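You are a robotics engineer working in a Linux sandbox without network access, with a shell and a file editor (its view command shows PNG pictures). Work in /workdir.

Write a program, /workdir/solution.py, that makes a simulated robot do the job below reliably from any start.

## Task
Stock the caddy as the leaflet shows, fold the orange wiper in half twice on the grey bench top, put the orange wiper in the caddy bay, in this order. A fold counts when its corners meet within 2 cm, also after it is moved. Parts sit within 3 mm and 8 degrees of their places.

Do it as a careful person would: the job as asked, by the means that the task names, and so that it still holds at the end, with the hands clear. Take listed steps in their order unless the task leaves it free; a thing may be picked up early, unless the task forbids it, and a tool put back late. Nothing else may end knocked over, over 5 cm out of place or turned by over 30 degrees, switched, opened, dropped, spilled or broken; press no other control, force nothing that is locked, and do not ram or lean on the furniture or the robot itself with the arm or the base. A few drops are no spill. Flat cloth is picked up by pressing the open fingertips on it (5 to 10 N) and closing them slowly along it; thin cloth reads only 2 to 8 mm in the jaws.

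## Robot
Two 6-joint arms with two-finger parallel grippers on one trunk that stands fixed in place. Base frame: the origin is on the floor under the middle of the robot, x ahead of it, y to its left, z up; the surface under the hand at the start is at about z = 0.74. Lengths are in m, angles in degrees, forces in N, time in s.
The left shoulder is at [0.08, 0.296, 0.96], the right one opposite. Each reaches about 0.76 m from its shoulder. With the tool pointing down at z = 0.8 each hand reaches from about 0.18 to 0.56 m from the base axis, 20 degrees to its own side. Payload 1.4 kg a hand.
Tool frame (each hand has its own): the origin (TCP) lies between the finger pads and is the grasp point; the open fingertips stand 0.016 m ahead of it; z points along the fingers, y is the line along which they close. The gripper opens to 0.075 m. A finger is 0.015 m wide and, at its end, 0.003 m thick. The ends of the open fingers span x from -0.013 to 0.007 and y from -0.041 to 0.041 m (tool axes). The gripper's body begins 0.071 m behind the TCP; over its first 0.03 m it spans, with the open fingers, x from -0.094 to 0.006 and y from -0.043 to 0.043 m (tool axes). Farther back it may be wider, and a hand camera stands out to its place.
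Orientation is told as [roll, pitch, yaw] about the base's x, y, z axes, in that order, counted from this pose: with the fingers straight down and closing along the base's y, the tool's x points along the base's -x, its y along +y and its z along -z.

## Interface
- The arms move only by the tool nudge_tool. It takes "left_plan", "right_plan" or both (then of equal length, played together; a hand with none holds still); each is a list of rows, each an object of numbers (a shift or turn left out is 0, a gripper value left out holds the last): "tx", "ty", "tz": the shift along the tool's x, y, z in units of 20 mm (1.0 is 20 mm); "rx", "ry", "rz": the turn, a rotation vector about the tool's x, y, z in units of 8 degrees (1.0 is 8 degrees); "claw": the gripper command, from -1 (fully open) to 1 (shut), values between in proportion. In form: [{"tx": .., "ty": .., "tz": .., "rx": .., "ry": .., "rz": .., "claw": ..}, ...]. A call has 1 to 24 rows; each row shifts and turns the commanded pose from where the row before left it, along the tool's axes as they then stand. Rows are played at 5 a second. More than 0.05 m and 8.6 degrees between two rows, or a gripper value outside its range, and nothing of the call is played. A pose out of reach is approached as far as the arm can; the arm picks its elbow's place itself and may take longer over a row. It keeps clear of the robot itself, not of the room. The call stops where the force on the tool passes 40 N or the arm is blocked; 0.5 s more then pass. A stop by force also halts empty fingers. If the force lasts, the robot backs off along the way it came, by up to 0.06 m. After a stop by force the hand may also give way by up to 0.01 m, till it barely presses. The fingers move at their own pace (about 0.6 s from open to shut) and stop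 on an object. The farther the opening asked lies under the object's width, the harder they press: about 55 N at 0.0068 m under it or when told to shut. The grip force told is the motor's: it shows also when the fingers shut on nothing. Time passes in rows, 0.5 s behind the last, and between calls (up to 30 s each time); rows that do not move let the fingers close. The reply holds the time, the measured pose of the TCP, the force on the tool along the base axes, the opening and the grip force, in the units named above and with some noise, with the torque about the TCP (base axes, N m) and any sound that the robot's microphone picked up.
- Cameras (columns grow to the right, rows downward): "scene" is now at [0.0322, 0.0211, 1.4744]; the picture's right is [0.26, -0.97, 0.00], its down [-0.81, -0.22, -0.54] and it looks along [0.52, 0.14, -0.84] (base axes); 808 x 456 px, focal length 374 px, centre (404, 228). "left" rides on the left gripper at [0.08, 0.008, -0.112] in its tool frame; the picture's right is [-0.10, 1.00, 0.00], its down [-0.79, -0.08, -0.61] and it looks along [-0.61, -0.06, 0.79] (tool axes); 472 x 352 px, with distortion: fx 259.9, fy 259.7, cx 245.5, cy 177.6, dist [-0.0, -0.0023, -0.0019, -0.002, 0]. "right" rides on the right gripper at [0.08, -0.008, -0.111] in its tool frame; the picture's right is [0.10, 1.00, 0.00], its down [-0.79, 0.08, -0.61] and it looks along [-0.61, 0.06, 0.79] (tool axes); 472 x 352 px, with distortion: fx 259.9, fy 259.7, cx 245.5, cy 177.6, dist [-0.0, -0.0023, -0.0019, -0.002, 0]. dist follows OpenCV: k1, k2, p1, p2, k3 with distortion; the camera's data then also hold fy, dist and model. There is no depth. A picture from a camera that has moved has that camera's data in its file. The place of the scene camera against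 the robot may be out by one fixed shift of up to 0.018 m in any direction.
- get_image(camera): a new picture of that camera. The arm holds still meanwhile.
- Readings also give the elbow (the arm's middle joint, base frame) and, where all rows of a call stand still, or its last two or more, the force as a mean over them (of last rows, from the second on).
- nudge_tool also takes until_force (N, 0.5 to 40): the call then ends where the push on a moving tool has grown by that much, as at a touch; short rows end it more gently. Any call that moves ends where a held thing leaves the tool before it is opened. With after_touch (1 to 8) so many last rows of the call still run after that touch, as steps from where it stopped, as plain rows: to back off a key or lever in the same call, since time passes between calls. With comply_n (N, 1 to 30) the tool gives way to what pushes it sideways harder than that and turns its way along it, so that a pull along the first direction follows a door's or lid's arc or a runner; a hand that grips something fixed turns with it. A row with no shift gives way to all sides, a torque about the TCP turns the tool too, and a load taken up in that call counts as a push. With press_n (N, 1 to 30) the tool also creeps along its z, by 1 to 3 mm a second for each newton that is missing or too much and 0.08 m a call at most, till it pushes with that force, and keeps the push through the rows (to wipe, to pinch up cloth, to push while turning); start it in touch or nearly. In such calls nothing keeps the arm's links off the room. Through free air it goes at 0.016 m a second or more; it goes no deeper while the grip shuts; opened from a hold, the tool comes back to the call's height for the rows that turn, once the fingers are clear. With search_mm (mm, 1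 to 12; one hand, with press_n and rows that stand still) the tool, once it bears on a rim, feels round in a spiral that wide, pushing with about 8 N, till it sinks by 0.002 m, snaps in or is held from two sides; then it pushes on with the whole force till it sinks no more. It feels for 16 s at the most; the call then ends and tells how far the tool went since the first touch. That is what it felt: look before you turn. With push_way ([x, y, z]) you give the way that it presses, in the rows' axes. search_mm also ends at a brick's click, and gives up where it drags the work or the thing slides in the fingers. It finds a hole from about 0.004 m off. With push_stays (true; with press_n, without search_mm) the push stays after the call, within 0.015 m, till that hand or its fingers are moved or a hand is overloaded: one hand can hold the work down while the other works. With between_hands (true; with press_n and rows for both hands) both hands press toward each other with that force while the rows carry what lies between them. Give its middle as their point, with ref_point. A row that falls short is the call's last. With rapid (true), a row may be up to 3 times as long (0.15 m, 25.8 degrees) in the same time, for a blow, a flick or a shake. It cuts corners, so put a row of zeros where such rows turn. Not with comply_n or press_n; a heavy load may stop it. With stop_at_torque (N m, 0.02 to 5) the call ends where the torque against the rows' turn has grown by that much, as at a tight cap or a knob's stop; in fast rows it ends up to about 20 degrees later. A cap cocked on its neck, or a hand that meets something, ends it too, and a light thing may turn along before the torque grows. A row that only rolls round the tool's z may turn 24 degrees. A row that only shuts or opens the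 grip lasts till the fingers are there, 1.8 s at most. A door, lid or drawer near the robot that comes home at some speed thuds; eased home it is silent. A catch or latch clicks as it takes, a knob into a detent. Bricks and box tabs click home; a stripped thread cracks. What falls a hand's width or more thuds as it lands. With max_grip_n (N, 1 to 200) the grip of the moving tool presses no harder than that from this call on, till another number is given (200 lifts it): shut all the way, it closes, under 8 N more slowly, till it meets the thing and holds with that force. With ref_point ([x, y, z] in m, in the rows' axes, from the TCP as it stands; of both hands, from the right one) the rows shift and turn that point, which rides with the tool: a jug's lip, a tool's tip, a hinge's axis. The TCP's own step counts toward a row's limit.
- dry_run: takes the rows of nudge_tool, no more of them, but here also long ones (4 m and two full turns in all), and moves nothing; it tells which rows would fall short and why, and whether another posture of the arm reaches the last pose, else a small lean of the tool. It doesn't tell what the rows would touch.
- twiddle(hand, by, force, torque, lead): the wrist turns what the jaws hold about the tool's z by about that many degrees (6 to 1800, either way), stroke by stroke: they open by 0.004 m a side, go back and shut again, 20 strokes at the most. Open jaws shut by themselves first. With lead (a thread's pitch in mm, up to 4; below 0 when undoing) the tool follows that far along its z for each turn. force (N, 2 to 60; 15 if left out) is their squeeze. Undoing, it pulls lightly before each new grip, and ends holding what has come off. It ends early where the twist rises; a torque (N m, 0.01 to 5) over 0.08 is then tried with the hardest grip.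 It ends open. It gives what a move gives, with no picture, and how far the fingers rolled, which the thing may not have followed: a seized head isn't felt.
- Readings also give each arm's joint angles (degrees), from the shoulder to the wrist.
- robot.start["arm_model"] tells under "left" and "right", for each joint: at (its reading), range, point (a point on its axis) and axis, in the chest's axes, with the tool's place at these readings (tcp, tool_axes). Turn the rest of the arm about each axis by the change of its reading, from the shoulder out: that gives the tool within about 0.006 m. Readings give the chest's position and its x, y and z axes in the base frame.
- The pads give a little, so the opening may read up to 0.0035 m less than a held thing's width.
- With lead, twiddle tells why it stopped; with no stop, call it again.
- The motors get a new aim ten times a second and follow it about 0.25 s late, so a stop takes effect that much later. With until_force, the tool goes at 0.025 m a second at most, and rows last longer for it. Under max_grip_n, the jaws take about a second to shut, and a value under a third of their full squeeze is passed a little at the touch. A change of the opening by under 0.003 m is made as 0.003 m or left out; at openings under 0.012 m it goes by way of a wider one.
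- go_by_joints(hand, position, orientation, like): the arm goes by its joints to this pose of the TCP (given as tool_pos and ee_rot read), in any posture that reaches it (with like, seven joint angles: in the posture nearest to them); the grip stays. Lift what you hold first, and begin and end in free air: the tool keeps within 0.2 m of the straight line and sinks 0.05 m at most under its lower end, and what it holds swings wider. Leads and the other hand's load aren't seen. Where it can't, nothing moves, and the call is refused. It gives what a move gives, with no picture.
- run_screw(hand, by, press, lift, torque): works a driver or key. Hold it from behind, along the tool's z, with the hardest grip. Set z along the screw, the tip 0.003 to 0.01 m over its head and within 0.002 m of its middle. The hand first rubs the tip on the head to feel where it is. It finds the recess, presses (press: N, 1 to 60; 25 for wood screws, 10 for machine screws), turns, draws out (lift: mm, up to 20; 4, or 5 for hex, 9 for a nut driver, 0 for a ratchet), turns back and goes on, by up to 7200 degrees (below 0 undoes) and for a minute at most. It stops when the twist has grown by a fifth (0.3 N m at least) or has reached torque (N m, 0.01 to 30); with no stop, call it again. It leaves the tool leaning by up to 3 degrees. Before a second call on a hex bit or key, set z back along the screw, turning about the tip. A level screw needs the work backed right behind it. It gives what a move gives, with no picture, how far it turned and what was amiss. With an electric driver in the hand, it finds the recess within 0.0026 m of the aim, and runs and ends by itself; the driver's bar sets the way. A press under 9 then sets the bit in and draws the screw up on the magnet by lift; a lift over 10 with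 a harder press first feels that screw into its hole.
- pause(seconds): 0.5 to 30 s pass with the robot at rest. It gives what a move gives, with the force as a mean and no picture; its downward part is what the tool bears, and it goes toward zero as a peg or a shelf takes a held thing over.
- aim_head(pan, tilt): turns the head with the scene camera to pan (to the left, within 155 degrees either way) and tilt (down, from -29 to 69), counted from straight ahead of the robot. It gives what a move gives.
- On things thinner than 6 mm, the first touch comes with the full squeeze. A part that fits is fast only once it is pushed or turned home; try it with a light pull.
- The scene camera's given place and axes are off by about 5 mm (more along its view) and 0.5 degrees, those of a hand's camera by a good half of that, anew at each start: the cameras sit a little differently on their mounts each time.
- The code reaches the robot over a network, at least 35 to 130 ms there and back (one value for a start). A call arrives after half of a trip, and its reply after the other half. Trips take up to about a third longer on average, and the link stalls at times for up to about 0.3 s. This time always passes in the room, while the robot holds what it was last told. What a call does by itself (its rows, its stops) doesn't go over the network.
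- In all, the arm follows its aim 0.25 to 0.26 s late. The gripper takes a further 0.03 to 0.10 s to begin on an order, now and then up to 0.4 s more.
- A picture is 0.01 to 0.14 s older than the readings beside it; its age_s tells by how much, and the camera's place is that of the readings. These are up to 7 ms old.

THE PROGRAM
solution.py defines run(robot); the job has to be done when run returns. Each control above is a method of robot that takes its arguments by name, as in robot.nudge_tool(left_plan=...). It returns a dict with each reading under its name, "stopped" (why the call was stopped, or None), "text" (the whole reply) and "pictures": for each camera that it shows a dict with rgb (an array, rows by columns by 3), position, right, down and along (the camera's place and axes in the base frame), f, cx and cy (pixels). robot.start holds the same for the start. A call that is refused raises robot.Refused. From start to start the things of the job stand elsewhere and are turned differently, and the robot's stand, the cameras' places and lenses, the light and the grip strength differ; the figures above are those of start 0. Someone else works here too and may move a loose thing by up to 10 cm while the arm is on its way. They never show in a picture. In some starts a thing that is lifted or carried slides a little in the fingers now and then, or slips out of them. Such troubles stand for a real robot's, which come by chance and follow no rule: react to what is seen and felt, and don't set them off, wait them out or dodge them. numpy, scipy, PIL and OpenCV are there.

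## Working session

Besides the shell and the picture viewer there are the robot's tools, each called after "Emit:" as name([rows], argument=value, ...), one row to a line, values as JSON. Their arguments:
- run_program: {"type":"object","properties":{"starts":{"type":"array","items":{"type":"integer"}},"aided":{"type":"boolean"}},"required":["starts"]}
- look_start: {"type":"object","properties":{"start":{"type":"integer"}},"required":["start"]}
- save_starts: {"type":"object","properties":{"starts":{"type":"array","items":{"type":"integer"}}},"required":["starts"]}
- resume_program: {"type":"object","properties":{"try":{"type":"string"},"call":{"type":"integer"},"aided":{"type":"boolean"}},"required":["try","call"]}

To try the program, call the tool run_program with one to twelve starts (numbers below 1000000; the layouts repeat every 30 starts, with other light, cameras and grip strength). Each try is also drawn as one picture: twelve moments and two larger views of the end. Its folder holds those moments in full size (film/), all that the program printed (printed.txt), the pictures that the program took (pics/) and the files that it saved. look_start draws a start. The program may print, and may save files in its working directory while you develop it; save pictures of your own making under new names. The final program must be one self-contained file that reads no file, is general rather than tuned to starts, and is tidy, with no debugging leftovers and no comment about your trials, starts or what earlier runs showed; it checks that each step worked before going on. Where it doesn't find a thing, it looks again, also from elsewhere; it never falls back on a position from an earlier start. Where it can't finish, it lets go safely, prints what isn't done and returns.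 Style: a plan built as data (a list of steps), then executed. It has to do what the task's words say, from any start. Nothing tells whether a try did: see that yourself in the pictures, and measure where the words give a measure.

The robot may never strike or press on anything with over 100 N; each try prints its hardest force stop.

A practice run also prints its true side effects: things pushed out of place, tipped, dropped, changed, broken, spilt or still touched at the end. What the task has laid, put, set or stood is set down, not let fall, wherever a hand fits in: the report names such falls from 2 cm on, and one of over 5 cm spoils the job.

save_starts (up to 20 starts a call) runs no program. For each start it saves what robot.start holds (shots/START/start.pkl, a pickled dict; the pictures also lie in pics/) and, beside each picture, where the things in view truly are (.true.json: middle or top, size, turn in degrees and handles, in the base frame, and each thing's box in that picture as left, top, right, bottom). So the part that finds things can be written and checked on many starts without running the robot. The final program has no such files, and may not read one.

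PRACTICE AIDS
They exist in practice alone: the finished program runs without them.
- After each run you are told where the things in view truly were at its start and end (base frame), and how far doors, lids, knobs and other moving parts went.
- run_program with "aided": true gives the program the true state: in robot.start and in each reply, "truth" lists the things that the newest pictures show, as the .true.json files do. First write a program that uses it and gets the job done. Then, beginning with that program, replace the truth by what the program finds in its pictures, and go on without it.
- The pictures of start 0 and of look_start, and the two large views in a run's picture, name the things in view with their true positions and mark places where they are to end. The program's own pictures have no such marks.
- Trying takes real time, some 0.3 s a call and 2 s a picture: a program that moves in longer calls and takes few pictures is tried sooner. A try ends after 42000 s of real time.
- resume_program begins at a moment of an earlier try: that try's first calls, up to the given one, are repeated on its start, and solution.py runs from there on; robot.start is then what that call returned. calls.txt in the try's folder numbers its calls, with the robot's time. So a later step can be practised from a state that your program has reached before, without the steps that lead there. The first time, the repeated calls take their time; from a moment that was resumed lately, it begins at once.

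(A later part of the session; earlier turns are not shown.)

```bash
cd /workdir/dev; python3 - <<'E'
import re
p='src/66_folding.py'; s=open(p).read()
s=s.replace("""        offsets = (outline.points - hem.middle) @ np.c_[hem.along, hem.inward]
        along, inward = offsets[offsets[:, 1] < depth].T
""","""        offsets = (outline.points[outline.sure] - hem.middle) @ np.c_[hem.along, hem.inward]
        along, inward = offsets[offsets[:, 1] < depth].T
""")
s=s.replace("""    backs = {hand: np.array([0.255,""","""    out_of_sight = {**axes, "left": tool_axes(-85, 62)}
    backs = {hand: np.array([0.255,""")
s=s.replace("draw_along(rig, room, backs, axes, level(180), 0.26, 0.02 * count)","draw_along(rig, room, backs, out_of_sight, level(180), 0.26, 0.02 * count)")
s=s.replace("for hand, tip in tips(rig).items()}, axes)\n        far","for hand, tip in tips(rig).items()}, out_of_sight)\n        far")
open(p,'w').write(s)
E
grep -n "out_of_sight" src/66_folding.py; ./B.sh c50t.py '1,3' 10 empty.py; ls /workdir/runs | tail -5; cat L.sh V.sh RR.sh
```

```text
121:    out_of_sight = {**axes, "left": tool_axes(-85, 62)}
125:            draw_along(rig, room, backs, out_of_sight, level(180), 0.26, 0.02 * count)
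127:            lead_wiper(rig, room, {hand: line(tip + 0.03 * UP, backs[hand], 4) for hand, tip in tips(rig).items()}, out_of_sight)
105_start5
105_start6
105_start7
106_start25
107_start10
#!/bin/bash
# L.sh N regex : log lines of the last N runs
cd /workdir/runs; for R in $(ls | tail -$1); do echo == $R; grep -E "TROUB|Error|RESULT|$2" $R/log.txt | sed -E 's/np.float64//g; s/array//g; s/^\[[0-9]*s (c[0-9]*) t[0-9.]*\]/\1/; s/sides.*//; s/ +/ /g' | uniq | cut -c1-${C:-190}; tail -3 $R/printed.txt 2>/dev/null | grep -E "Error|line"; done; date
#!/bin/bash
# V.sh N cols scale views : digest of the last N runs
cd /workdir/dev; RS=$(ls ../runs | tail -$1); A=""
for R in $RS; do echo == $R; grep -E "closed \[0|Error|TROUB|Trouble|misfit|wiper (${T:-closed|down|# square})|# [a-z]* fold1 err${X:+|$X}" ../runs/$R/log.txt | sed 's/np.float64//g; s/array//g; s/^\[[0-9]*s \(c[0-9]*\) t[0-9.]*\]/\1/; s/sides.*//' | cut -c1-${C:-170}; A="$A $R:$4"; done; python3 full.py $2 $3 $A; date
#!/bin/bash
# RR.sh N : outcome digest of the last N runs
cd /workdir/runs; for R in $(ls | tail -$1); do echo -n "$R: "; python3 - $R <<'PY'
import re,sys
out=[];err=''
for l in open(sys.argv[1]+'/log.txt'):
    m=re.match(r'\[\d+s c(\d+) t([\d.]+)\] (.*)',l)
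    if not m: continue
    c,t,x=m.groups()
    e=re.match(r'# (\w+) fold1 err \[([\d. e-]+)\] all ([\d.]+)',x)
    if e: err={'fold1':'/'.join(str(round(1e3*float(v))) for v in e[2].split()),'fold2':str(round(1e3*float(e[3]))),'stow':str(round(1e3*float(e[3])))}.get(e[1],'')
    if x.startswith('TROUBLE'): out.append('!'+' '.join(x.split()[2:])[-22:].replace(' ','_'))
    if x.startswith('RESULT'):
        _,n,ok=x.split(); out.append(('s' if n=='spread' else n)+(f'({err})' if err else '')+('+' if ok=='True' else '-')+(f'c{c}' if ok=='True' else ''))
print(' '.join(out),'t',t)
PY
done
```

Emit:
resume_program(try="105_start10", call=64, aided=true)

```text
start 10: the program ran to its end; ended at 252 s after 68 calls; force stops 0; side effects: none; picture: runs/108_start10/film.png
truly, at the start (base frame, m): oil bottle middle [0.657, 0.218, 0.784], turned -141.0 degrees; spirit bottle middle [0.432, 0.379, 0.778], turned 60.0 degrees; grease pot middle [0.621, 0.282, 0.764], turned 175.0 degrees; polish bottle middle [0.462, 0.266, 0.774], turned -141.0 degrees; brass brush middle [0.516, 0.292, 0.781], turned -58.0 degrees; go gauge middle [0.35, 0.187, 0.773], turned -100.0 degrees; loupe middle [0.541, 0.198, 0.761], turned 136.0 degrees; no-go gauge middle [0.447, 0.313, 0.773], turned -69.0 degrees; bristle brush middle [0.448, 0.192, 0.781], turned -62.0 degrees; orange wiper middle [0.545, -0.233, 0.762], its own corners [[0.55, -0.249, 0.741], [0.5, -0.331, 0.749], [0.569, -0.22, 0.741], [0.552, -0.126, 0.741]], 21% lying open; grey bench top top [0.648, -0.16, 0.74], turned -90.0 degrees; caddy bay top [0.448, 0.055, 0.744], turned -90.0 degrees; care caddy middle [0.498, 0.055, 0.752], turned -90.0 degrees
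truly, at the end (base frame, m): oil bottle middle [0.657, 0.218, 0.784], turned -141.0 degrees; spirit bottle middle [0.432, 0.379, 0.778], turned 60.0 degrees; grease pot middle [0.621, 0.282, 0.764], turned 175.0 degrees; polish bottle middle [0.462, 0.266, 0.774], turned -141.0 degrees; swab tube middle [0.716, 0.376, 0.78], turned 49.0 degrees; brass brush middle [0.516, 0.292, 0.781], turned -58.0 degrees; go gauge middle [0.35, 0.187, 0.773], turned -100.0 degrees; loupe middle [0.541, 0.198, 0.761], turned 136.0 degrees; no-go gauge middle [0.447, 0.313, 0.773], turned -69.0 degrees; bristle brush middle [0.448, 0.192, 0.781], turned -62.0 degrees; orange wiper middle [0.451, 0.079, 0.756], its own corners [[0.493, -0.003, 0.755], [0.5, 0.011, 0.765], [0.507, 0.026, 0.745], [0.502, 0.003, 0.777]], 23% lying open; grey bench top top [0.648, -0.16, 0.74], turned -90.0 degrees; caddy bay top [0.448, 0.055, 0.744], turned -90.0 degrees
```

```bash
cd /workdir/dev; ./L.sh 108 '#|hem|TROUBLE|RESULT|strip|aims|closed \[|misfit|track|gaps'
```

```text
== 037_start10
== 037_start25
== 038_start25
c0 track left 9 0.0
c0 track right 9 0.0
c2 strip 0.0442 [([0.308, -0.369], 86, [0.144, 0.304], 0.001), ([0.452, -0.355], 93, [0.256, 0.148], 0.003), ([0.428, -0.066], 108, [0.104, 0.236], 0.001), ([0.279, -0.073], 87, [0.304, 0.12
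c2 wiper strip [[0.408, -0.057, 0.742], [0.43, -0.064, 0.741], [0.454, -0.354, 0.741], [0.439, -0.351, 0.741]] 0.52 0.757 
c2 strip fold1 err [0.0231 0.0153] all 0.3005
c2 track right 9 0.0
c23 track right 9 0.0
c45 track right 9 0.0
== 039_start25
c0 track left 9 0.0
c0 track right 9 0.0
c2 track left 9 4.9
c2 track right 9 3.2
c15 wiper closed [[0.233, -0.096, 0.744], [0.525, -0.072, 0.743], [0.549, -0.362, 0.741], [0.271, -0.386, 0.741]] 0.96 0.758 
 holds, offsets = clip_hem(rig, room, corners, way, plies)
 File "solution.py", line 1542, in clip_hem
== 040_start25
c0 track left 9 0.0
c0 track right 9 0.0
c2 track left 9 0.6
c2 track right 9 0.1
c11 wiper closed [[0.232, -0.096, 0.744], [0.527, -0.086, 0.752], [0.549, -0.343, 0.741], [0.271, -0.386, 0.741]] 0.94 0.758 
== 041_start25
c0 track left 9 0.0
c0 track right 9 0.0
c2 track left 9 0.6
c2 track right 9 0.2
c13 wiper closed [[0.249, -0.084, 0.743], [0.511, -0.081, 0.746], [0.552, -0.349, 0.741], [0.268, -0.378, 0.741]] 0.93 0.765 
c14 track left 9 448.5
c14 track right 9 3.7
c20 track left 9 0.0
c20 track right 9 0.3
c23 track left 8 0.0
c23 track right 8 0.0
c27 track left 9 0.0
c27 track right 9 0.0
c29 track left 9 1.8
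c29 track right 9 0.5
c41 wiper closed [[0.553, -0.163, 0.751], [0.344, -0.178, 0.754], [0.336, -0.421, 0.745], [0.543, -0.435, 0.743]] 0.76 0.763 
c42 track left 5 5.0
c42 track right 5 1.3
c46 track left 5 2.1
c46 track right 5 0.8
== 042_start25
c0 track left 9 0.0
c0 track right 9 0.0
c2 track left 9 0.0
c2 track right 9 0.0
c12 wiper closed [[0.233, -0.095, 0.744], [0.506, -0.092, 0.741], [0.528, -0.364, 0.752], [0.271, -0.386, 0.741]] 0.93 0.759 
c13 track left 9 35.5
c13 track right 9 3.6
c16 track left 6 2.6
c16 track right 6 2.7
c18 track left 5 2.6
c18 track right 5 3.3
 lead_wiper(rig, room, fold.track((-0.012, 0.14), (0.003, 0.105), (0.03, 0.07), (0.06, 0.045)), fold.axes)
== 043_start25
== 044_start25
c0 track left 9 0.0
c0 track right 9 0.0
c2 track left 9 0.0
c2 track right 9 0.0
c14 wiper closed [[0.233, -0.096, 0.744], [0.504, -0.092, 0.741], [0.541, -0.362, 0.744], [0.271, -0.386, 0.741]] 0.92 0.757 
c15 track left 9 12.8
c15 track right 9 0.5
c17 track left 6 2.9
c17 track right 6 0.3
c19 track left 5 5.9
c19 track right 5 0.7
== 045_start25
c0 track left 9 0.0
c0 track right 9 0.0
c2 track left 9 0.0
c2 track right 9 0.0
c14 wiper closed [[0.233, -0.096, 0.744], [0.505, -0.093, 0.748], [0.537, -0.37, 0.747], [0.271, -0.386, 0.741]] 0.93 0.757 
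c15 track left 9 13.3
c15 track right 9 0.6
c17 track left 6 2.9
c17 track right 6 0.4
c21 track left 5 5.4
c21 track right 5 0.7
c25 track left 4 5.8
c25 track right 4 0.0
c31 track left 8 0.0
c31 track right 8 0.0
c37 track left 9 0.6
c37 track right 9 0.1
c39 strip 0.0389 [([0.284, -0.267], 86, [0.272, 0.12], 0.004), ([0.585, -0.252], 93, [0.104, 0.128], 0.002), ([0.612, -0.134], 34, [0.192, 0.032], 0.022), ([0.272, -0.149], 90, [0.116, 0.196
c39 wiper strip [[0.288, -0.266, 0.745], [0.309, -0.227, 0.747], [0.585, -0.252, 0.745], [0.577, -0.245, 0.741]] 0.44 0.772 
c39 strip fold1 err [0.0443 0.0114] all 0.2973
c39 track left 9 2.4
c39 track right 9 1.9
c51 wiper closed [[0.304, -0.25, 0.759], [0.304, -0.225, 0.754], [0.568, -0.237, 0.769], [0.577, -0.243, 0.741]] 0.41 0.769 
c52 track left 5 0.6
c52 track right 5 0.0
c56 track left 5 0.4
c56 track right 5 0.0
 o=survey(rig,'strip'); fold_second(rig,room,o)
== 046_start25
c1 track left 9 0.0
c1 track right 9 0.0
c3 track left 9 0.0
c3 track right 9 0.6
c12 track left 9 5.1
c12 track right 9 0.6
c13 track left 10 0.7
c13 track right 10 5.2
c16 track left 9 0.0
c16 track right 9 0.3
c19 hem {'right': ([ 0.558, -0.263, 0.742]), 'left': ([ 0.2661, -0.2567, 0.742 ])}
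c19 track left 9 18.6
c19 track right 9 16.7
c22 hem {'right': ([ 0.5615, -0.2622, 0.742 ]), 'left': ([ 0.2696, -0.2543, 0.742 ])}
 held = take_hem(rig, room, hem, plies, goal)
 File "solution.py", line 1691, in take_hem
 return HeldHem(seen, close_on(rig, {hand: hold.moved(pose_of(seen.corners[hand] - hem.corners[hand]))
== 047_start25
c1 track left 9 0.6
c1 track right 9 0.0
== 048_start25
c1 track left 9 0.0
c1 track right 9 0.0
c3 track left 9 0.6
c3 track right 9 0.0
c13 closed [0.0019, 0.0024]
c13 wiper closed [[0.264, -0.093, 0.741], [0.52, -0.07, 0.741], [0.55, -0.361, 0.741], [0.28, -0.36, 0.741]] 0.92 0.755 
c14 track left 9 0.7
c14 track right 9 0.0
c15 track left 10 1.4
c15 track right 10 0.0
c18 track left 9 0.6
c18 track right 9 0.0
c21 hem {'left': ([ 0.379 , -0.0865, 0.742 ]), 'right': ([ 0.3756, -0.3765, 0.742 ])} ['left', 'right']
c21 track left 9 0.6
c21 track right 9 0.0
c25 hem {'left': ([ 0.3824, -0.086 , 0.742 ]), 'right': ([ 0.3777, -0.3762, 0.742 ])} ['left', 'right']
c34 closed [0.0016, 0.0022]
c34 wiper closed [[0.488, -0.104, 0.743], [0.398, -0.101, 0.757], [0.377, -0.356, 0.753], [0.431, -0.383, 0.744]] 0.49 0.772 
c35 track left 9 2.3
c35 track right 9 1.6
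c37 track left 6 3.3
c37 track right 6 0.3
c41 hem {'left': ([ 0.31 , -0.0954, 0.742 ]), 'right': ([ 0.31 , -0.3874, 0.742 ])} []
== 049_start25
c1 track left 9 0.0
c1 track right 9 0.0
c3 track left 9 0.6
c3 track right 9 0.0
c13 closed [0.0022, 0.0022]
c13 wiper closed [[0.264, -0.092, 0.741], [0.521, -0.07, 0.741], [0.55, -0.361, 0.741], [0.281, -0.358, 0.741]] 0.92 0.754 
c14 track left 9 0.6
c14 track right 9 0.0
c15 track left 10 2.7
c15 track right 10 0.0
c18 track left 9 0.6
c18 track right 9 0.0
c21 hem {'left': ([ 0.354 , -0.0929, 0.742 ]), 'right': ([ 0.3327, -0.3878, 0.742 ])} ['left', 'right']
c21 track left 9 0.6
c21 track right 9 0.0
c25 hem {'left': ([ 0.3571, -0.0929, 0.742 ]), 'right': ([ 0.3357, -0.3867, 0.742 ])} ['left', 'right']
c34 closed [0.0016, 0.0022]
c34 wiper closed [[0.529, -0.104, 0.742], [0.364, -0.112, 0.753], [0.334, -0.367, 0.753], [0.512, -0.384, 0.743]] 0.73 0.766 
c35 track left 9 0.7
c35 track right 9 2.8
c37 track left 6 0.7
c37 track right 6 0.0
c41 hem {'left': ([ 0.296 , -0.1234, 0.742 ]), 'right': ([ 0.31 , -0.3874, 0.742 ])} ['left']
c41 track left 7 1.4
c41 track right 7 0.6
c45 hem {'left': ([ 0.3072, -0.1274, 0.742 ]), 'right': ([ 0.3362, -0.416 , 0.742 ])} ['left', 'right']
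c45 track left 3 0.0
c45 track right 3 0.0
c64 track left 9 0.0
c64 track right 9 0.0
c66 strip 0.0456 [([0.325, -0.426], 97, [0.144, 0.292], 0.002), ([0.467, -0.427], 81, [0.308, 0.148], 0.003), ([0.441, -0.117], 87, [0.132, 0.308], 0.004), ([0.286, -0.142], 96, [0.288, 0.06
c66 wiper strip [[0.315, -0.127, 0.741], [0.291, -0.138, 0.746], [0.323, -0.42, 0.754], [0.331, -0.424, 0.741]] 0.51 0.756 
c66 strip fold1 err [0.0269 0.0158] all 0.2974
c66 track left 9 11.7
c66 track right 9 9.8
c70 hem {'left': ([ 0.2858, -0.1411, 0.742 ]), 'right': ([ 0.4385, -0.1066, 0.742 ])} ['left', 'right']
c78 closed [0.0, 0.0019]
c78 wiper closed [[0.317, -0.127, 0.741], [0.304, -0.133, 0.741], [0.324, -0.419, 0.754], [0.332, -0.424, 0.741]] 0.5 0.756 
 o=survey(rig,'strip'); h=hem_toward(o,90,1); fold_in_half(rig,room,h,2,h)
 held = take_hem(rig, room, hem, plies, goal)
 File "solution.py", line 1737, in take_hem
 return HeldHem(seen, close_on(rig, {hand: hold.moved(pose_of(seen.corners[hand] - hem.corners[hand]))
== 050_start25
== 051_start25
c1 track left 9 0.0
c1 track right 9 0.0
c3 track left 9 0.6
c3 track right 9 0.0
c13 closed [0.0022, 0.0019]
c13 wiper closed [[0.257, -0.108, 0.756], [0.522, -0.071, 0.741], [0.55, -0.361, 0.741], [0.281, -0.359, 0.741]] 0.91 0.756 
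c14 track left 9 0.6
c14 track right 9 0.0
c15 track left 10 2.2
c15 track right 10 0.0
c18 track left 9 0.6
c18 track right 9 0.0
c21 hem {'left': ([ 0.3376, -0.0969, 0.742 ]), 'right': ([ 0.3399, -0.391 , 0.742 ])} ['left', 'right']
c21 track left 9 0.6
c21 track right 9 0.0
c25 hem {'left': ([ 0.3406, -0.0977, 0.742 ]), 'right': ([ 0.3418, -0.3905, 0.742 ])} ['left', 'right']
c33 closed [0.0008, 0.0051]
c33 wiper closed [[0.521, -0.124, 0.755], [0.348, -0.101, 0.754], [0.341, -0.379, 0.748], [0.5, -0.364, 0.743]] 0.75 0.777 
 held = take_hem(rig, room, hem, plies, goal)
 File "solution.py", line 1742, in take_hem
 return HeldHem(seen, close_on(rig, {hand: hold.moved(pose_of(seen.corners[hand] - hem.corners[hand]))
== 052_start25
c1 track left 9 0.0
c1 track right 9 0.0
c3 track left 9 0.6
c3 track right 9 0.0
c13 closed [0.0019, 0.0022]
c13 wiper closed [[0.261, -0.107, 0.756], [0.521, -0.07, 0.741], [0.55, -0.361, 0.741], [0.28, -0.363, 0.741]] 0.92 0.756 
c14 track left 9 0.7
c14 track right 9 0.0
c15 track left 10 2.7
c15 track right 10 0.0
c18 track left 9 0.6
c18 track right 9 0.0
c21 hem {'left': ([ 0.334 , -0.1022, 0.742 ]), 'right': ([ 0.3332, -0.3958, 0.742 ])} ['left', 'right']
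c21 track left 9 0.6
c21 track right 9 0.0
c25 hem {'left': ([ 0.3373, -0.1019, 0.742 ]), 'right': ([ 0.3366, -0.3941, 0.742 ])} ['left', 'right']
c35 closed [0.0016, 0.0022]
c35 wiper closed [[0.527, -0.124, 0.77], [0.348, -0.123, 0.741], [0.335, -0.372, 0.754], [0.516, -0.379, 0.743]] 0.74 0.77 
c36 track left 9 2.0
c36 track right 9 2.5
c38 track left 6 1.2
c38 track right 6 0.0
c42 hem {'left': ([ 0.2856, -0.1378, 0.742 ]), 'right': ([ 0.31 , -0.3874, 0.742 ])} ['left']
c42 track left 7 1.4
c42 track right 7 0.6
c46 hem {'left': ([ 0.3163, -0.1474, 0.742 ]), 'right': ([ 0.36 , -0.4252, 0.742 ])} ['left', 'right']
c46 track left 3 0.0
c46 track right 3 0.0
c60 track left 9 0.6
c60 track right 9 0.0
c62 strip 0.0438 [([0.35, -0.438], 91, [0.148, 0.292], 0.006), ([0.496, -0.426], 80, [0.308, 0.144], 0.003), ([0.448, -0.123], 90, [0.144, 0.304], 0.003), ([0.305, -0.143], 87, [0.292, 0.144
c62 wiper strip [[0.308, -0.144, 0.75], [0.317, -0.155, 0.744], [0.361, -0.426, 0.761], [0.354, -0.433, 0.745]] 0.51 0.761 
c62 strip fold1 err [0.0154 0.0188] all 0.2927
c62 track left 9 9.9
c62 track right 9 8.7
c66 hem {'left': ([ 0.3029, -0.1429, 0.742 ]), 'right': ([ 0.45 , -0.1192, 0.742 ])} ['left', 'right']
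c75 closed [0.0016, 0.0022]
c75 wiper closed [[0.312, -0.142, 0.74], [0.318, -0.158, 0.743], [0.362, -0.427, 0.761], [0.354, -0.433, 0.745]] 0.5 0.761 
c76 track left 9 6.8
c76 track right 9 4.1
c78 track left 6 1.9
c78 track right 6 1.9
c82 hem {'left': ([ 0.2577, -0.1546, 0.742 ]), 'right': ([ 0.448 , -0.1235, 0.742 ])} ['left']
c82 track left 7 1.0
c82 track right 7 0.9
c86 hem {'left': ([ 0.2589, -0.1628, 0.742 ]), 'right': ([ 0.3935, -0.1049, 0.742 ])} ['left']
c86 track left 3 0.0
c86 track right 3 0.0
c100 track left 9 1.3
c100 track right 9 0.0
c102 track right 9 0.0
c110 closed [0.0019]
c110 wiper closed [[0.477, -0.21, 0.75], [0.277, -0.166, 0.744], [0.255, -0.149, 0.741], [0.393, -0.076, 0.741]] 0.32 0.784 
c111 track right 9 0.0
c113 track right 9 0.6
c121 track left 9 0.0
c121 track right 9 0.0
== 053_start25
c13 track left 6 1.6
c13 track right 6 0.0
== 054_start25
c2 strip 0.0438 [([0.35, -0.438], 91, [0.148, 0.292], 0.006), ([0.496, -0.426], 80, [0.308, 0.144], 0.003), ([0.448, -0.124], 90, [0.144, 0.304], 0.003), ([0.305, -0.143], 87, [0.292, 0.144]
c2 wiper strip [[0.308, -0.144, 0.75], [0.317, -0.155, 0.744], [0.361, -0.426, 0.761], [0.354, -0.433, 0.745]] 0.51 0.761 
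c2 strip fold1 err [0.0154 0.0188] all 0.2927
c2 track left 9 6.0
c2 track right 9 4.8
c6 hem {'left': ([ 0.305 , -0.1416, 0.742 ]), 'right': ([ 0.4513, -0.1221, 0.742 ])} ['left', 'right']
c15 closed [0.0019, 0.0027]
c15 wiper closed [[0.346, -0.143, 0.752], [0.347, -0.163, 0.754], [0.358, -0.417, 0.76], [0.352, -0.423, 0.745]] 0.47 0.766 
c16 track left 9 10.5
c16 track right 9 6.1
c18 track left 6 3.1
c18 track right 6 4.6
c22 hem {'left': ([ 0.3141, -0.2121, 0.742 ]), 'right': ([ 0.4573, -0.1929, 0.742 ])} []
 o=survey(rig,'strip'); h=hem_toward(o,90,1); g=Hem.straight({k:c+0.07*h.inward for k,c in h.corners.items()},h.inward); fold_in_half(rig,room,h,2,g)
== 055_start25
c2 strip 0.0438 [([0.35, -0.438], 91, [0.148, 0.292], 0.006), ([0.496, -0.426], 80, [0.308, 0.144], 0.003), ([0.448, -0.124], 90, [0.144, 0.304], 0.003), ([0.305, -0.143], 87, [0.292, 0.144]
c2 wiper strip [[0.308, -0.144, 0.75], [0.317, -0.155, 0.744], [0.361, -0.426, 0.761], [0.354, -0.433, 0.745]] 0.51 0.761 
c2 strip fold1 err [0.0154 0.0188] all 0.2927
c2 track left 9 1.5
c2 track right 9 0.0
c11 closed [0.0022, 0.0]
c11 wiper closed [[0.304, -0.155, 0.742], [0.314, -0.162, 0.743], [0.346, -0.426, 0.751], [0.352, -0.428, 0.745]] 0.45 0.764 
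== 056_start25
c1 track left 9 0.0
c1 track right 9 0.0
c3 track left 9 0.6
c3 track right 9 0.0
c13 closed [0.0022, 0.0011]
c13 wiper closed [[0.246, -0.092, 0.743], [0.507, -0.068, 0.742], [0.543, -0.359, 0.741], [0.282, -0.385, 0.741]] 0.9 0.758 
c14 track left 4 0.3
c14 track right 4 0.0
c16 track left 2 0.0
c16 track right 2 0.0
c17 track left 6 0.0
c17 track right 6 0.0
c33 track left 9 0.6
c33 track right 9 0.0
c35 strip 0.0441 [([0.298, -0.357], 106, [0.08, 0.28], 0.003), ([0.45, -0.361], 93, [0.176, 0.124], 0.006), ([0.46, -0.076], 89, [0.136, 0.192], 0.004), ([0.312, -0.072], 108, [0.276, 0.044]
c35 wiper strip [[0.31, -0.073, 0.747], [0.33, -0.062, 0.742], [0.3, -0.356, 0.744], [0.321, -0.367, 0.741]] 0.51 0.76 
c35 strip fold1 err [0.0234 0.0239] all 0.3051
== 057_start25
c2 strip 0.0438 [([0.35, -0.438], 91, [0.148, 0.292], 0.006), ([0.496, -0.426], 80, [0.308, 0.144], 0.003), ([0.448, -0.124], 90, [0.144, 0.304], 0.003), ([0.305, -0.143], 87, [0.292, 0.144]
c2 wiper strip [[0.308, -0.144, 0.75], [0.317, -0.155, 0.744], [0.361, -0.426, 0.761], [0.354, -0.433, 0.745]] 0.51 0.761 
c2 strip fold1 err [0.0154 0.0188] all 0.2927
c2 track left 9 0.6
c2 track right 9 0.0
c13 closed [0.0043, 0.0035]
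c13 wiper closed [[0.33, -0.145, 0.755], [0.353, -0.153, 0.743], [0.386, -0.418, 0.763], [0.373, -0.433, 0.741]] 0.39 0.774 
== 058_start25
c2 strip 0.0438 [([0.35, -0.438], 91, [0.148, 0.292], 0.006), ([0.496, -0.426], 80, [0.308, 0.144], 0.003), ([0.448, -0.124], 90, [0.144, 0.304], 0.003), ([0.305, -0.143], 87, [0.292, 0.144]
c2 wiper strip [[0.308, -0.144, 0.75], [0.317, -0.155, 0.744], [0.361, -0.426, 0.761], [0.354, -0.433, 0.745]] 0.51 0.761 
c2 strip fold1 err [0.0154 0.0188] all 0.2927
c2 track right 9 0.0
c8 closed [0.0024]
c8 wiper closed [[0.309, -0.145, 0.751], [0.318, -0.155, 0.744], [0.392, -0.412, 0.747], [0.359, -0.427, 0.745]] 0.48 0.78 
c9 track right 9 0.5
c13 track right 8 0.0
c17 track right 4 2.0
c24 track right 9 0.0
== 059_start25
c2 strip 0.0438 [([0.35, -0.438], 91, [0.148, 0.292], 0.006), ([0.496, -0.426], 80, [0.308, 0.144], 0.003), ([0.448, -0.124], 90, [0.144, 0.304], 0.003), ([0.305, -0.143], 87, [0.292, 0.144]
c2 wiper strip [[0.308, -0.144, 0.75], [0.317, -0.155, 0.744], [0.361, -0.426, 0.761], [0.354, -0.433, 0.745]] 0.51 0.761 
c2 strip fold1 err [0.0154 0.0188] all 0.2927
c2 track right 9 0.0
< truncated lines 339-7045 >
... 0.0
c166 wiper closed [[0.473, -0.077, 0.756], [0.377, -0.21, 0.741], [0.455, -0.421, 0.774], [0.501, -0.196, 0.751]] 0.36 0.774 
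c167 closed [0.0033]
c168 track left 9 0.6
c170 track left 9 0.6
c173 track left 9 0.6
c175 track left 9 0.6
c177 track left 4 0.0
c185 wiper closed [[0.472, -0.083, 0.764], [0.377, -0.21, 0.741], [0.455, -0.42, 0.774], [0.508, -0.199, 0.753]] 0.36 0.774 
c186 closed [0.0027]
c186 track left 11 0.7
c186 track right 11 0.0
c188 track left 8 0.0
c188 track right 8 0.0
c190 track right 9 0.6
c192 # triangle
c193 track right 9 0.0
c195 track right 4 0.0
c203 wiper closed [[0.553, 0.012, 0.769], [0.404, -0.129, 0.741], [0.519, -0.367, 0.76], [0.397, -0.142, 0.76]] 0.46 0.774 
c204 closed [0.0]
c205 track right 9 0.0
c207 track right 9 0.0
c209 track right 4 0.0
c216 wiper closed [[0.55, 0.008, 0.769], [0.404, -0.138, 0.741], [0.507, -0.366, 0.754], [0.412, -0.142, 0.768]] 0.44 0.774 
c217 closed [0.0022]
c217 track left 11 1.4
c217 track right 11 0.7
c219 track left 8 0.4
c219 track right 8 0.0
c221 track left 9 0.6
c221 track right 9 0.0
c222 track left 4 0.0
c222 track right 4 0.0
c224 # spread 0.0572
c224 wiper # spread [[0.587, 0.015, 0.76], [0.461, 0.014, 0.741], [0.385, -0.232, 0.743], [0.591, -0.208, 0.767]] 0.64 0.773 
c224 # spread fold1 err [0.1274 0.2088] all 0.3195
c224 RESULT spread False
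c224 hem cost 3.9 [0.4589 0.0095 0.742 ] [ 0.3839 -0.2376 0.742 ]
c224 track left 9 0.6
c224 track right 9 0.0
c227 track left 4 0.0
c227 track right 4 0.0
c236 wiper closed [[0.578, 0.013, 0.761], [0.454, -0.013, 0.741], [0.393, -0.203, 0.741], [0.591, -0.208, 0.767]] 0.58 0.772 
c237 closed [0.0021, 0.0021]
c237 track left 11 18.0
c237 track right 11 14.2
c239 track left 8 0.6
c239 track right 8 0.0
c248 track left 9 0.0
c248 track right 9 0.0
c249 track left 4 0.0
c249 track right 4 0.0
c251 # spread 0.072
c251 wiper # spread [[0.609, 0.002, 0.741], [0.321, -0.007, 0.741], [0.337, -0.26, 0.741], [0.578, -0.282, 0.741]] 0.82 0.768 
c251 # spread fold1 err [0.2857 0.2535] all 0.3777
c251 RESULT spread False
c251 hem cost 6.7 [ 0.3176 -0.0088 0.742 ] [ 0.3281 -0.265 0.742 ]
c251 track left 9 0.0
c251 track right 9 0.0
c254 track left 4 0.0
c254 track right 4 0.0
c262 wiper closed [[0.609, 0.002, 0.741], [0.324, -0.036, 0.741], [0.344, -0.276, 0.743], [0.579, -0.282, 0.741]] 0.8 0.767 
c263 closed [0.0022, 0.0019]
c263 track left 11 15.6
c263 track right 11 12.9
c266 track left 8 0.6
c266 track right 8 0.0
c275 track left 9 0.0
c275 track right 9 0.0
c276 track left 4 0.0
c276 track right 4 0.0
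c278 # spread 0.0673
c278 wiper # spread [[0.604, -0.104, 0.741], [0.335, -0.012, 0.741], [0.31, -0.286, 0.742], [0.489, -0.288, 0.741]] 0.75 0.778 
c278 # spread fold1 err [0.217 0.2751] all 0.3458
c278 RESULT spread False
== 105_start7
c3 track left 9 0.0
c5 track left 9 0.0
c7 track left 9 0.0
c9 track left 9 0.0
c11 track left 9 0.0
c13 track left 4 0.0
c15 track left 9 0.6
c17 track left 9 0.6
c19 track left 9 0.6
c21 track left 4 0.0
c23 track left 9 0.0
c25 track left 9 0.0
c26 track right 9 0.0
c29 track right 9 0.0
c31 track right 9 0.0
c33 track right 9 0.0
c35 track right 9 0.0
c37 track right 9 0.0
c39 track right 9 0.0
c41 track right 9 0.0
c43 track right 9 0.0
c45 track right 9 0.0
c47 track right 4 0.0
c49 track right 9 0.0
c51 # start 0.0209
c51 wiper # start [[0.449, -0.149, 0.741], [0.394, -0.229, 0.745], [0.455, -0.099, 0.774], [0.455, -0.026, 0.741]] 0.23 0.801 
c51 # start fold1 err [0.0972 0.0801] all 0.212
c51 hem cost 9.6 [ 0.4556 -0.026 0.742 ] [ 0.4045 -0.2376 0.742 ]
c52 track right 9 0.0
c54 track right 4 0.0
c60 wiper closed [[0.448, -0.145, 0.741], [0.403, -0.223, 0.741], [0.458, -0.099, 0.775], [0.455, -0.026, 0.742]] 0.22 0.787 
c61 closed [0.0088]
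c62 track right 9 0.0
c64 track right 9 0.0
c66 track right 4 0.0
c72 wiper closed [[0.439, -0.142, 0.741], [0.418, -0.225, 0.752], [0.454, -0.098, 0.773], [0.455, -0.026, 0.741]] 0.22 0.783 
c73 closed [0.0023]
c73 track right 11 9.8
c76 track right 8 0.0
c79 # drawn 0.3172946388211077
c80 track left 9 0.0
c80 track right 9 0.0
c82 track right 9 0.0
c84 track right 4 0.0
c92 wiper closed [[0.451, -0.281, 0.741], [0.437, -0.446, 0.749], [0.404, -0.249, 0.748], [0.298, -0.134, 0.764]] 0.36 0.783 
c93 closed [0.0019]
c93 track right 11 8.1
c96 track right 8 0.0
c99 # drawn 0.3306327404825318
c100 track left 9 0.0
c100 track right 9 0.0
c102 track right 9 0.6
c104 track right 4 0.0
c110 wiper closed [[0.373, -0.193, 0.749], [0.488, -0.142, 0.763], [0.409, -0.225, 0.772], [0.411, -0.457, 0.746]] 0.37 0.774 
c111 closed [0.0021]
c111 track right 11 11.4
c114 track right 8 0.0
c117 # drawn 0.30057863501443244
c118 track left 9 0.0
c118 track right 9 0.0
c120 track right 9 0.0
c122 track right 4 0.0
c129 wiper closed [[0.391, -0.201, 0.743], [0.382, -0.46, 0.759], [0.432, -0.255, 0.758], [0.355, -0.141, 0.741]] 0.42 0.77 
c130 closed [0.0004]
c131 track right 9 0.0
c133 track right 9 0.0
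c135 track right 4 0.0
c142 wiper closed [[0.394, -0.2, 0.743], [0.382, -0.46, 0.759], [0.432, -0.255, 0.758], [0.38, -0.146, 0.74]] 0.42 0.771 
c143 closed [0.0019]
c143 track right 11 9.3
c145 track right 8 0.0
c148 # drawn 0.3379481751320067
c149 track left 9 0.6
c151 track left 4 0.0
c160 wiper closed [[0.371, -0.208, 0.752], [0.449, -0.108, 0.756], [0.407, -0.185, 0.745], [0.408, -0.411, 0.749]] 0.41 0.782 
c161 closed [0.0023]
c161 track left 11 1.5
c161 track right 11 0.0
c163 track left 8 0.0
c163 track right 8 0.0
c165 track right 9 0.0
c167 # triangle
c168 track right 9 0.0
c170 track right 4 0.0
c178 wiper closed [[0.368, -0.173, 0.76], [0.509, -0.015, 0.769], [0.326, -0.21, 0.741], [0.506, -0.335, 0.773]] 0.48 0.773 
c179 closed [0.0021]
c179 track left 11 0.6
c179 track right 11 0.7
c182 track left 8 0.0
c182 track right 8 0.0
c184 track left 9 0.0
c184 track right 9 0.0
c185 track left 4 0.0
c185 track right 4 0.0
c187 # spread 0.0839
c187 wiper # spread [[0.344, -0.024, 0.755], [0.596, 0.004, 0.758], [0.658, -0.279, 0.741], [0.366, -0.302, 0.741]] 0.94 0.762 
c187 # spread fold1 err [0.2792 0.2902] all 0.4047
c187 far hem 0.0034 0.2818 0.0006 0.0005 0.984
c187 far hem 0.0039 0.0232 0.0027 0.0029 0.984
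c187 RESULT spread False
c187 hem cost 3.5 [ 0.3464 -0.0307 0.742 ] [ 0.3766 -0.3178 0.742 ]
c187 track left 9 0.6
c187 track right 9 0.0
c190 track left 4 0.0
c190 track right 4 0.0
c200 wiper closed [[0.345, -0.047, 0.741], [0.599, 0.006, 0.755], [0.654, -0.282, 0.741], [0.358, -0.279, 0.741]] 0.9 0.758 
c201 closed [0.0021, 0.0021]
c201 track left 11 17.9
c201 track right 11 9.4
c204 track left 8 0.6
c204 track right 8 0.0
c211 track left 9 0.0
c211 track right 9 0.0
c212 track left 4 0.0
c212 track right 4 0.0
c214 # spread 0.0874
c214 wiper # spread [[0.279, -0.006, 0.744], [0.548, -0.012, 0.767], [0.57, -0.299, 0.741], [0.282, -0.3, 0.741]] 0.96 0.767 
c214 # spread fold1 err [0.27 0.288] all 0.413
c214 far hem 0.0094 0.2978 0.0026 0.0014 1.025
c214 far hem 0.0072 0.0122 0.0023 0.0023 1.025
c214 RESULT spread False
c214 hem cost 1.8 [ 0.2756 -0.01 0.742 ] [ 0.2786 -0.3114 0.742 ]
c214 track left 9 0.0
c214 track right 9 0.0
c217 track left 4 0.0
c217 track right 4 0.0
c226 wiper closed [[0.28, -0.037, 0.741], [0.547, -0.012, 0.767], [0.567, -0.302, 0.741], [0.281, -0.267, 0.741]] 0.9 0.767 
c227 closed [0.0021, 0.0021]
c227 track left 11 15.0
c227 track right 11 7.8
c230 track left 8 0.0
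c230 track right 8 0.0
c239 track left 9 0.0
c239 track right 9 0.0
c240 track left 4 0.0
c240 track right 4 0.0
c242 # spread 0.0832
c242 wiper # spread [[0.286, -0.001, 0.742], [0.562, -0.017, 0.765], [0.56, -0.307, 0.741], [0.291, -0.287, 0.741]] 0.92 0.765 
c242 # spread fold1 err [0.2774 0.2697] all 0.4107
c242 far hem 0.0003 0.2991 0.0028 0.0035 0.976
c242 far hem 0.0001 0.0144 0.002 0.0015 0.976
c242 RESULT spread False
c242 hem cost 2.1 [ 0.2798 -0.0036 0.742 ] [ 0.2845 -0.2959 0.742 ]
c242 track left 9 0.0
c242 track right 9 0.0
c245 track left 4 0.0
c245 track right 4 0.0
c252 wiper closed [[0.287, -0.032, 0.741], [0.562, -0.017, 0.765], [0.56, -0.307, 0.741], [0.289, -0.26, 0.741]] 0.88 0.765 
c253 closed [0.0021, 0.0021]
c253 track left 11 15.0
c253 track right 11 8.4
c256 track left 8 0.0
c256 track right 8 0.0
c264 track left 9 0.0
c264 track right 9 0.0
c265 track left 4 0.0
c265 track right 4 0.0
c267 # spread 0.0821
c267 wiper # spread [[0.281, -0.007, 0.742], [0.565, -0.015, 0.762], [0.555, -0.308, 0.741], [0.28, -0.277, 0.741]] 0.91 0.762 
c267 # spread fold1 err [0.2848 0.2767] all 0.407
c267 far hem 0.0156 0.3033 0.0059 0.0023 0.963
c267 far hem 0.0024 0.011 0.0023 0.0017 0.963
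c267 RESULT spread True
c267 far hem 0.0156 0.3033 0.0059 0.0023 0.963
c267 far hem 0.0024 0.011 0.0023 0.0017 0.963
c267 track left 9 0.6
c267 track right 9 0.0
c279 wiper closed [[0.301, 0.002, 0.742], [0.547, -0.02, 0.764], [0.526, -0.311, 0.741], [0.288, -0.285, 0.741]] 0.83 0.764 
c280 closed [0.0021, 0.0019]
c280 track left 11 2.2
c280 track right 11 0.0
c282 track left 8 0.0
c282 track right 8 0.0
c289 track left 9 0.0
c289 track right 9 0.0
c291 # fold1 0.0421
c291 wiper # fold1 [[0.428, 0.003, 0.741], [0.455, -0.002, 0.761], [0.447, -0.294, 0.741], [0.445, -0.281, 0.741]] 0.48 0.764 
c291 # fold1 fold1 err [0.034 0.0132] all 0.2976
c291 strip errors (along, out) [([0.428, 0.003], [-5.0, 27.0, -20.0]), ([0.445, -0.281], [-13.0, 2.0, 0.0])]
c291 misfit [0.133 0.2937 0.1486 0.3036] 0.0039 -0.009 0.011
c291 RESULT fold1 True
== 106_start25
c2 # start 0.0838
c2 wiper # start [[0.274, -0.385, 0.741], [0.548, -0.372, 0.741], [0.534, -0.081, 0.744], [0.257, -0.104, 0.741]] 0.97 0.759 
c2 # start fold1 err [0.2743 0.278 ] all 0.4
c2 hem 180 [0.002 0.005 0.001 0.01 ] 0.98
c2 TROUBLE fold1 the hands cannot take the wiper where it lies
c3 track left 4 0.0
c3 track right 4 0.0
c5 # fold1 0.0838
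c5 wiper # fold1 [[0.274, -0.385, 0.741], [0.548, -0.372, 0.741], [0.534, -0.081, 0.744], [0.257, -0.104, 0.741]] 0.97 0.759 
c5 # fold1 fold1 err [0.2743 0.278 ] all 0.4
c5 strip errors (along, out) [([0.274, -0.385], [-2.0, 274.0, 0.0]), ([0.257, -0.104], [8.0, 278.0, -3.0])]
c5 misfit [0.2687 0.2936 0.2994 0.2956] 0.0054 -0.0097 0.014
c5 hem 180 [0.001 0.004 0.001 0.011] 0.98
c5 RESULT fold1 False
== 107_start10
c2 # start 0.0627
c2 wiper # start [[0.432, -0.067, 0.742], [0.406, -0.36, 0.749], [0.611, -0.344, 0.743], [0.595, -0.078, 0.743]] 0.72 0.767 
c2 # start fold1 err [0.1634 0.2057] all 0.3395
c2 hem 180 [0.003 0.002 0.002 0.009] 0.74
c2 track left 9 0.6
c2 track right 9 0.0
c11 wiper closed [[0.447, -0.084, 0.755], [0.437, -0.358, 0.741], [0.611, -0.343, 0.743], [0.589, -0.077, 0.744]] 0.63 0.767 
c12 closed [0.0022, 0.0022]
c12 track left 11 5.7
c12 track right 11 1.7
c14 track left 6 0.0
c14 track right 6 0.0
c16 # back None {'left': ([ 0.2606, -0.1299, 0.8326]), 'right': ([ 0.2572, -0.3355, 0.8299])}
c16 track left 11 3.7
c16 track right 11 1.7
c18 track left 6 0.0
c18 track right 6 0.0
c20 # back None {'left': ([ 0.2634, -0.1321, 0.8264]), 'right': ([ 0.257 , -0.3378, 0.8316])}
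c20 track left 11 5.3
c20 track right 11 2.1
c22 track left 6 0.0
c22 track right 6 0.0
c24 # back None {'left': ([ 0.2635, -0.1332, 0.8254]), 'right': ([ 0.26 , -0.3363, 0.8358])}
c24 track left 11 5.3
c24 track right 11 2.4
c26 track left 6 0.0
c26 track right 6 0.0
c28 # back None {'left': ([ 0.2646, -0.1308, 0.8252]), 'right': ([ 0.2593, -0.3338, 0.8333])}
c28 track left 11 0.0
c28 track right 11 0.7
c31 track left 7 6.5
c31 track right 7 0.0
c34 track left 9 0.0
c34 track right 9 0.0
c35 TROUBLE fold1 the wiper does not lie smooth
c36 track left 4 0.0
c36 track right 4 0.0
c38 # fold1 0.081
c38 wiper # fold1 [[0.657, -0.062, 0.758], [0.631, -0.33, 0.764], [0.402, -0.319, 0.741], [0.372, -0.064, 0.752]] 0.89 0.774 
c38 # fold1 fold1 err [0.2693 0.257 ] all 0.3715
c38 strip errors (along, out) [([0.657, -0.062], [21.0, -268.0, -6.0]), ([0.372, -0.064], [-34.0, -254.0, 11.0])]
c38 misfit [0.2762 0.2698 0.2997 0.2978] 0.0108 -0.0164 0.0027
c38 RESULT fold1 False
== 108_start10
c2 # start 0.0627
c2 wiper # start [[0.432, -0.067, 0.742], [0.406, -0.36, 0.749], [0.611, -0.344, 0.743], [0.595, -0.078, 0.743]] 0.72 0.767 
c2 # start fold1 err [0.1634 0.2057] all 0.3395
c2 hem 180 [0.004 0.002 0.003 0.009] 0.74
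c2 track left 9 0.6
c2 track right 9 0.0
c13 wiper closed [[0.45, -0.077, 0.746], [0.446, -0.358, 0.749], [0.611, -0.344, 0.743], [0.592, -0.077, 0.744]] 0.63 0.767 
c14 closed [0.002, 0.0022]
c14 track left 11 1.8
c14 track right 11 1.7
c16 track left 6 0.0
c16 track right 6 0.0
c18 hem 0 [0.005 0.002 0.001 0.013] 0.63
c18 # back None {'left': ([ 0.2567, -0.1252, 0.8268]), 'right': ([ 0.2579, -0.3369, 0.8325])}
c18 track left 11 0.3
c18 track right 11 1.7
c20 track left 6 0.0
c20 track right 6 0.0
c22 hem 0 [0.004 0.002 0.001 0.011] 0.64
c22 # back None {'left': ([ 0.2503, -0.125 , 0.8285]), 'right': ([ 0.2581, -0.3368, 0.8287])}
c22 track left 11 0.7
c22 track right 11 2.1
c24 track left 6 0.0
c24 track right 6 0.0
c26 hem 0 [0.003 0.002 0.002 0.011] 0.63
c26 # back {'left': ([ 0.4724, -0.3863, 0.742 ]), 'right': ([ 0.4872, -0.0981, 0.742 ])} {'left': ([ 0.2535, -0.1252, 0.8274]), 'right': ([ 0.2554, -0.3343, 0.8317])}
c26 track left 8 0.3
c26 track right 8 0.0
c27 aims {'left': ([ 0.4671, -0.14 , 0.742 ]), 'right': ([ 0.4609, -0.3398, 0.742 ])} {'left': ([ 0.4676, -0.1421, 0.7565]), 'right': ([ 0.462 , -0.3431, 0.7471])}
c31 track left 9 0.6
c31 track right 9 0.0
c33 # fold1 0.0377
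c33 wiper # fold1 [[0.479, -0.103, 0.76], [0.459, -0.377, 0.747], [0.474, -0.383, 0.741], [0.492, -0.094, 0.741]] 0.45 0.771 
c33 # fold1 fold1 err [0.0247 0.0172] all 0.2896
c33 strip errors (along, out) [([0.479, -0.103], [-10.0, -12.0, 19.0]), ([0.459, -0.377], [5.0, -15.0, 6.0])]
c33 misfit [0.1298 0.2922 0.1326 0.2818] 0.0063 -0.0078 0.0317
c33 RESULT fold1 True
c33 track right 9 0.6
c42 wiper closed [[0.485, -0.117, 0.761], [0.459, -0.377, 0.746], [0.474, -0.383, 0.741], [0.499, -0.112, 0.749]] 0.42 0.781 
c43 closed [0.0022]
c43 track right 10 0.0
c47 track left 9 0.0
c47 track right 9 0.0
c49 # fold2 0.02
c49 wiper # fold2 [[0.452, -0.39, 0.75], [0.463, -0.378, 0.751], [0.474, -0.383, 0.741], [0.456, -0.37, 0.771]] 0.23 0.781 
c49 # fold2 fold1 err [0.0293 0.0157] all 0.0373
c49 misfit [0.1381 0.146 0.1361 0.143 ] 0.0045 -0.0047 0.0028
c49 RESULT fold2 True
c49 track right 9 0.0
c58 wiper closed [[0.462, -0.348, 0.751], [0.463, -0.361, 0.749], [0.464, -0.364, 0.747], [0.464, -0.36, 0.772]] 0.22 0.781 
c59 closed [0.0037]
c59 track right 4 0.3
c60 track right 6 1.4
c62 track right 7 1.3
c66 track left 9 0.0
c66 track right 9 0.0
c68 # stow 0.0203
c68 wiper # stow [[0.493, -0.003, 0.755], [0.5, 0.011, 0.765], [0.507, 0.026, 0.745], [0.502, 0.003, 0.777]] 0.23 0.781 
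c68 # stow fold1 err [0.0245 0.026 ] all 0.0397
c68 misfit [0.1365 0.1623 0.145 0.1267] 0.01 -0.0084 0.0085
c68 RESULT stow True
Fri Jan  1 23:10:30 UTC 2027grep: 037_start10/log.txt: No such file or directory
grep: 037_start25/log.txt: No such file or directory
```

```bash
cd /workdir/dev; sed -i 's/for R in $(ls | tail -$1); do echo == $R; grep/for R in $(ls | tail -$(( $1 > 12 ? 1 : $1 ))); do echo == $R; grep/; s/| uniq | cut -c1-${C:-190};/| uniq | cut -c1-${C:-190} | head -${H:-60};/' L.sh; cat L.sh | tail -1 | cut -c1-150; ls ../runs/108_start10/*.pkl | xargs -n1 basename | tr '\n' ' '; cat full.py
```

```text
cd /workdir/runs; for R in $(ls | tail -$(( $1 > 12 ? 1 : $1 ))); do echo == $R; grep -E "TROUB|Error|RESULT|$2" $R/log.txt | sed -E 's/np.float64//g;
s000_cal.pkl v000_scene.pkl v001_scene.pkl v002_left.pkl v003_right.pkl v004_left.pkl v005_right.pkl v006_scene.pkl v007_scene.pkl v008_scene.pkl v009_scene.pkl v010_scene.pkl v011_scene.pkl v012_left.pkl v013_right.pkl v014_scene.pkl v015_right.pkl v016_right.pkl v017_right.pkl v018_scene.pkl v019_right.pkl v020_right.pkl v021_scene.pkl v022_right.pkl v023_scene.pkl import sys,glob,pickle,numpy as np,cv2
from lib import *
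# full.py cols scale RUN:n,n : whole pictures upright with true corners
cols=int(sys.argv[1]); S=float(sys.argv[2]); ims=[]
for a in sys.argv[3:]:
    R,ns=a.split(':'); fs=sorted(glob.glob(f'../runs/{R}*/v*.pkl'))
    for n in ns.split(','):
        n=max(min(int(n),len(fs)-1),-len(fs)); v=load_view(fs[int(n)]); im=v.rgb; w=v.truth.get('orange wiper'); c=v.project(np.array(w['own_corners'])) if w else []
        if v.cam=='scene':
            m=v.project(np.array(w['centre'])).astype(int); im=cv2.resize(cv2.getRectSubPix(im,(236,176),tuple(map(float,m))),(472,352),interpolation=cv2.INTER_CUBIC); c=(c-m+[118,88])*2
        else: im=im[::-1,::-1]; c=np.array([471,351])-c if w else []
        im=cv2.resize(np.ascontiguousarray(im),None,fx=S,fy=S,interpolation=cv2.INTER_CUBIC); im=np.clip(im*1.2,0,255).astype(np.uint8)[...,::-1].copy(); cv2.putText(im,fs[int(n)].split('/')[-1][:-4],(2,14),0,0.5,(0,255,0))
        for k,p in enumerate(c): cv2.circle(im,tuple(int(x*S) for x in p),2,[(255,0,0),(0,255,0),(255,255,0),(255,0,255)][k],-1)
        ims.append(im)
while len(ims)%cols: ims.append(ims[0]*0)
cv2.imwrite('../view/v.png',np.vstack([np.hstack(ims[i:i+cols]) for i in range(0,len(ims),cols)]))
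```

```bash
cd /workdir/dev; python3 full.py 4 0.85 108:4,5,11,12,13,14,15,16,17,18,22,23
```

```text
(no output)
```

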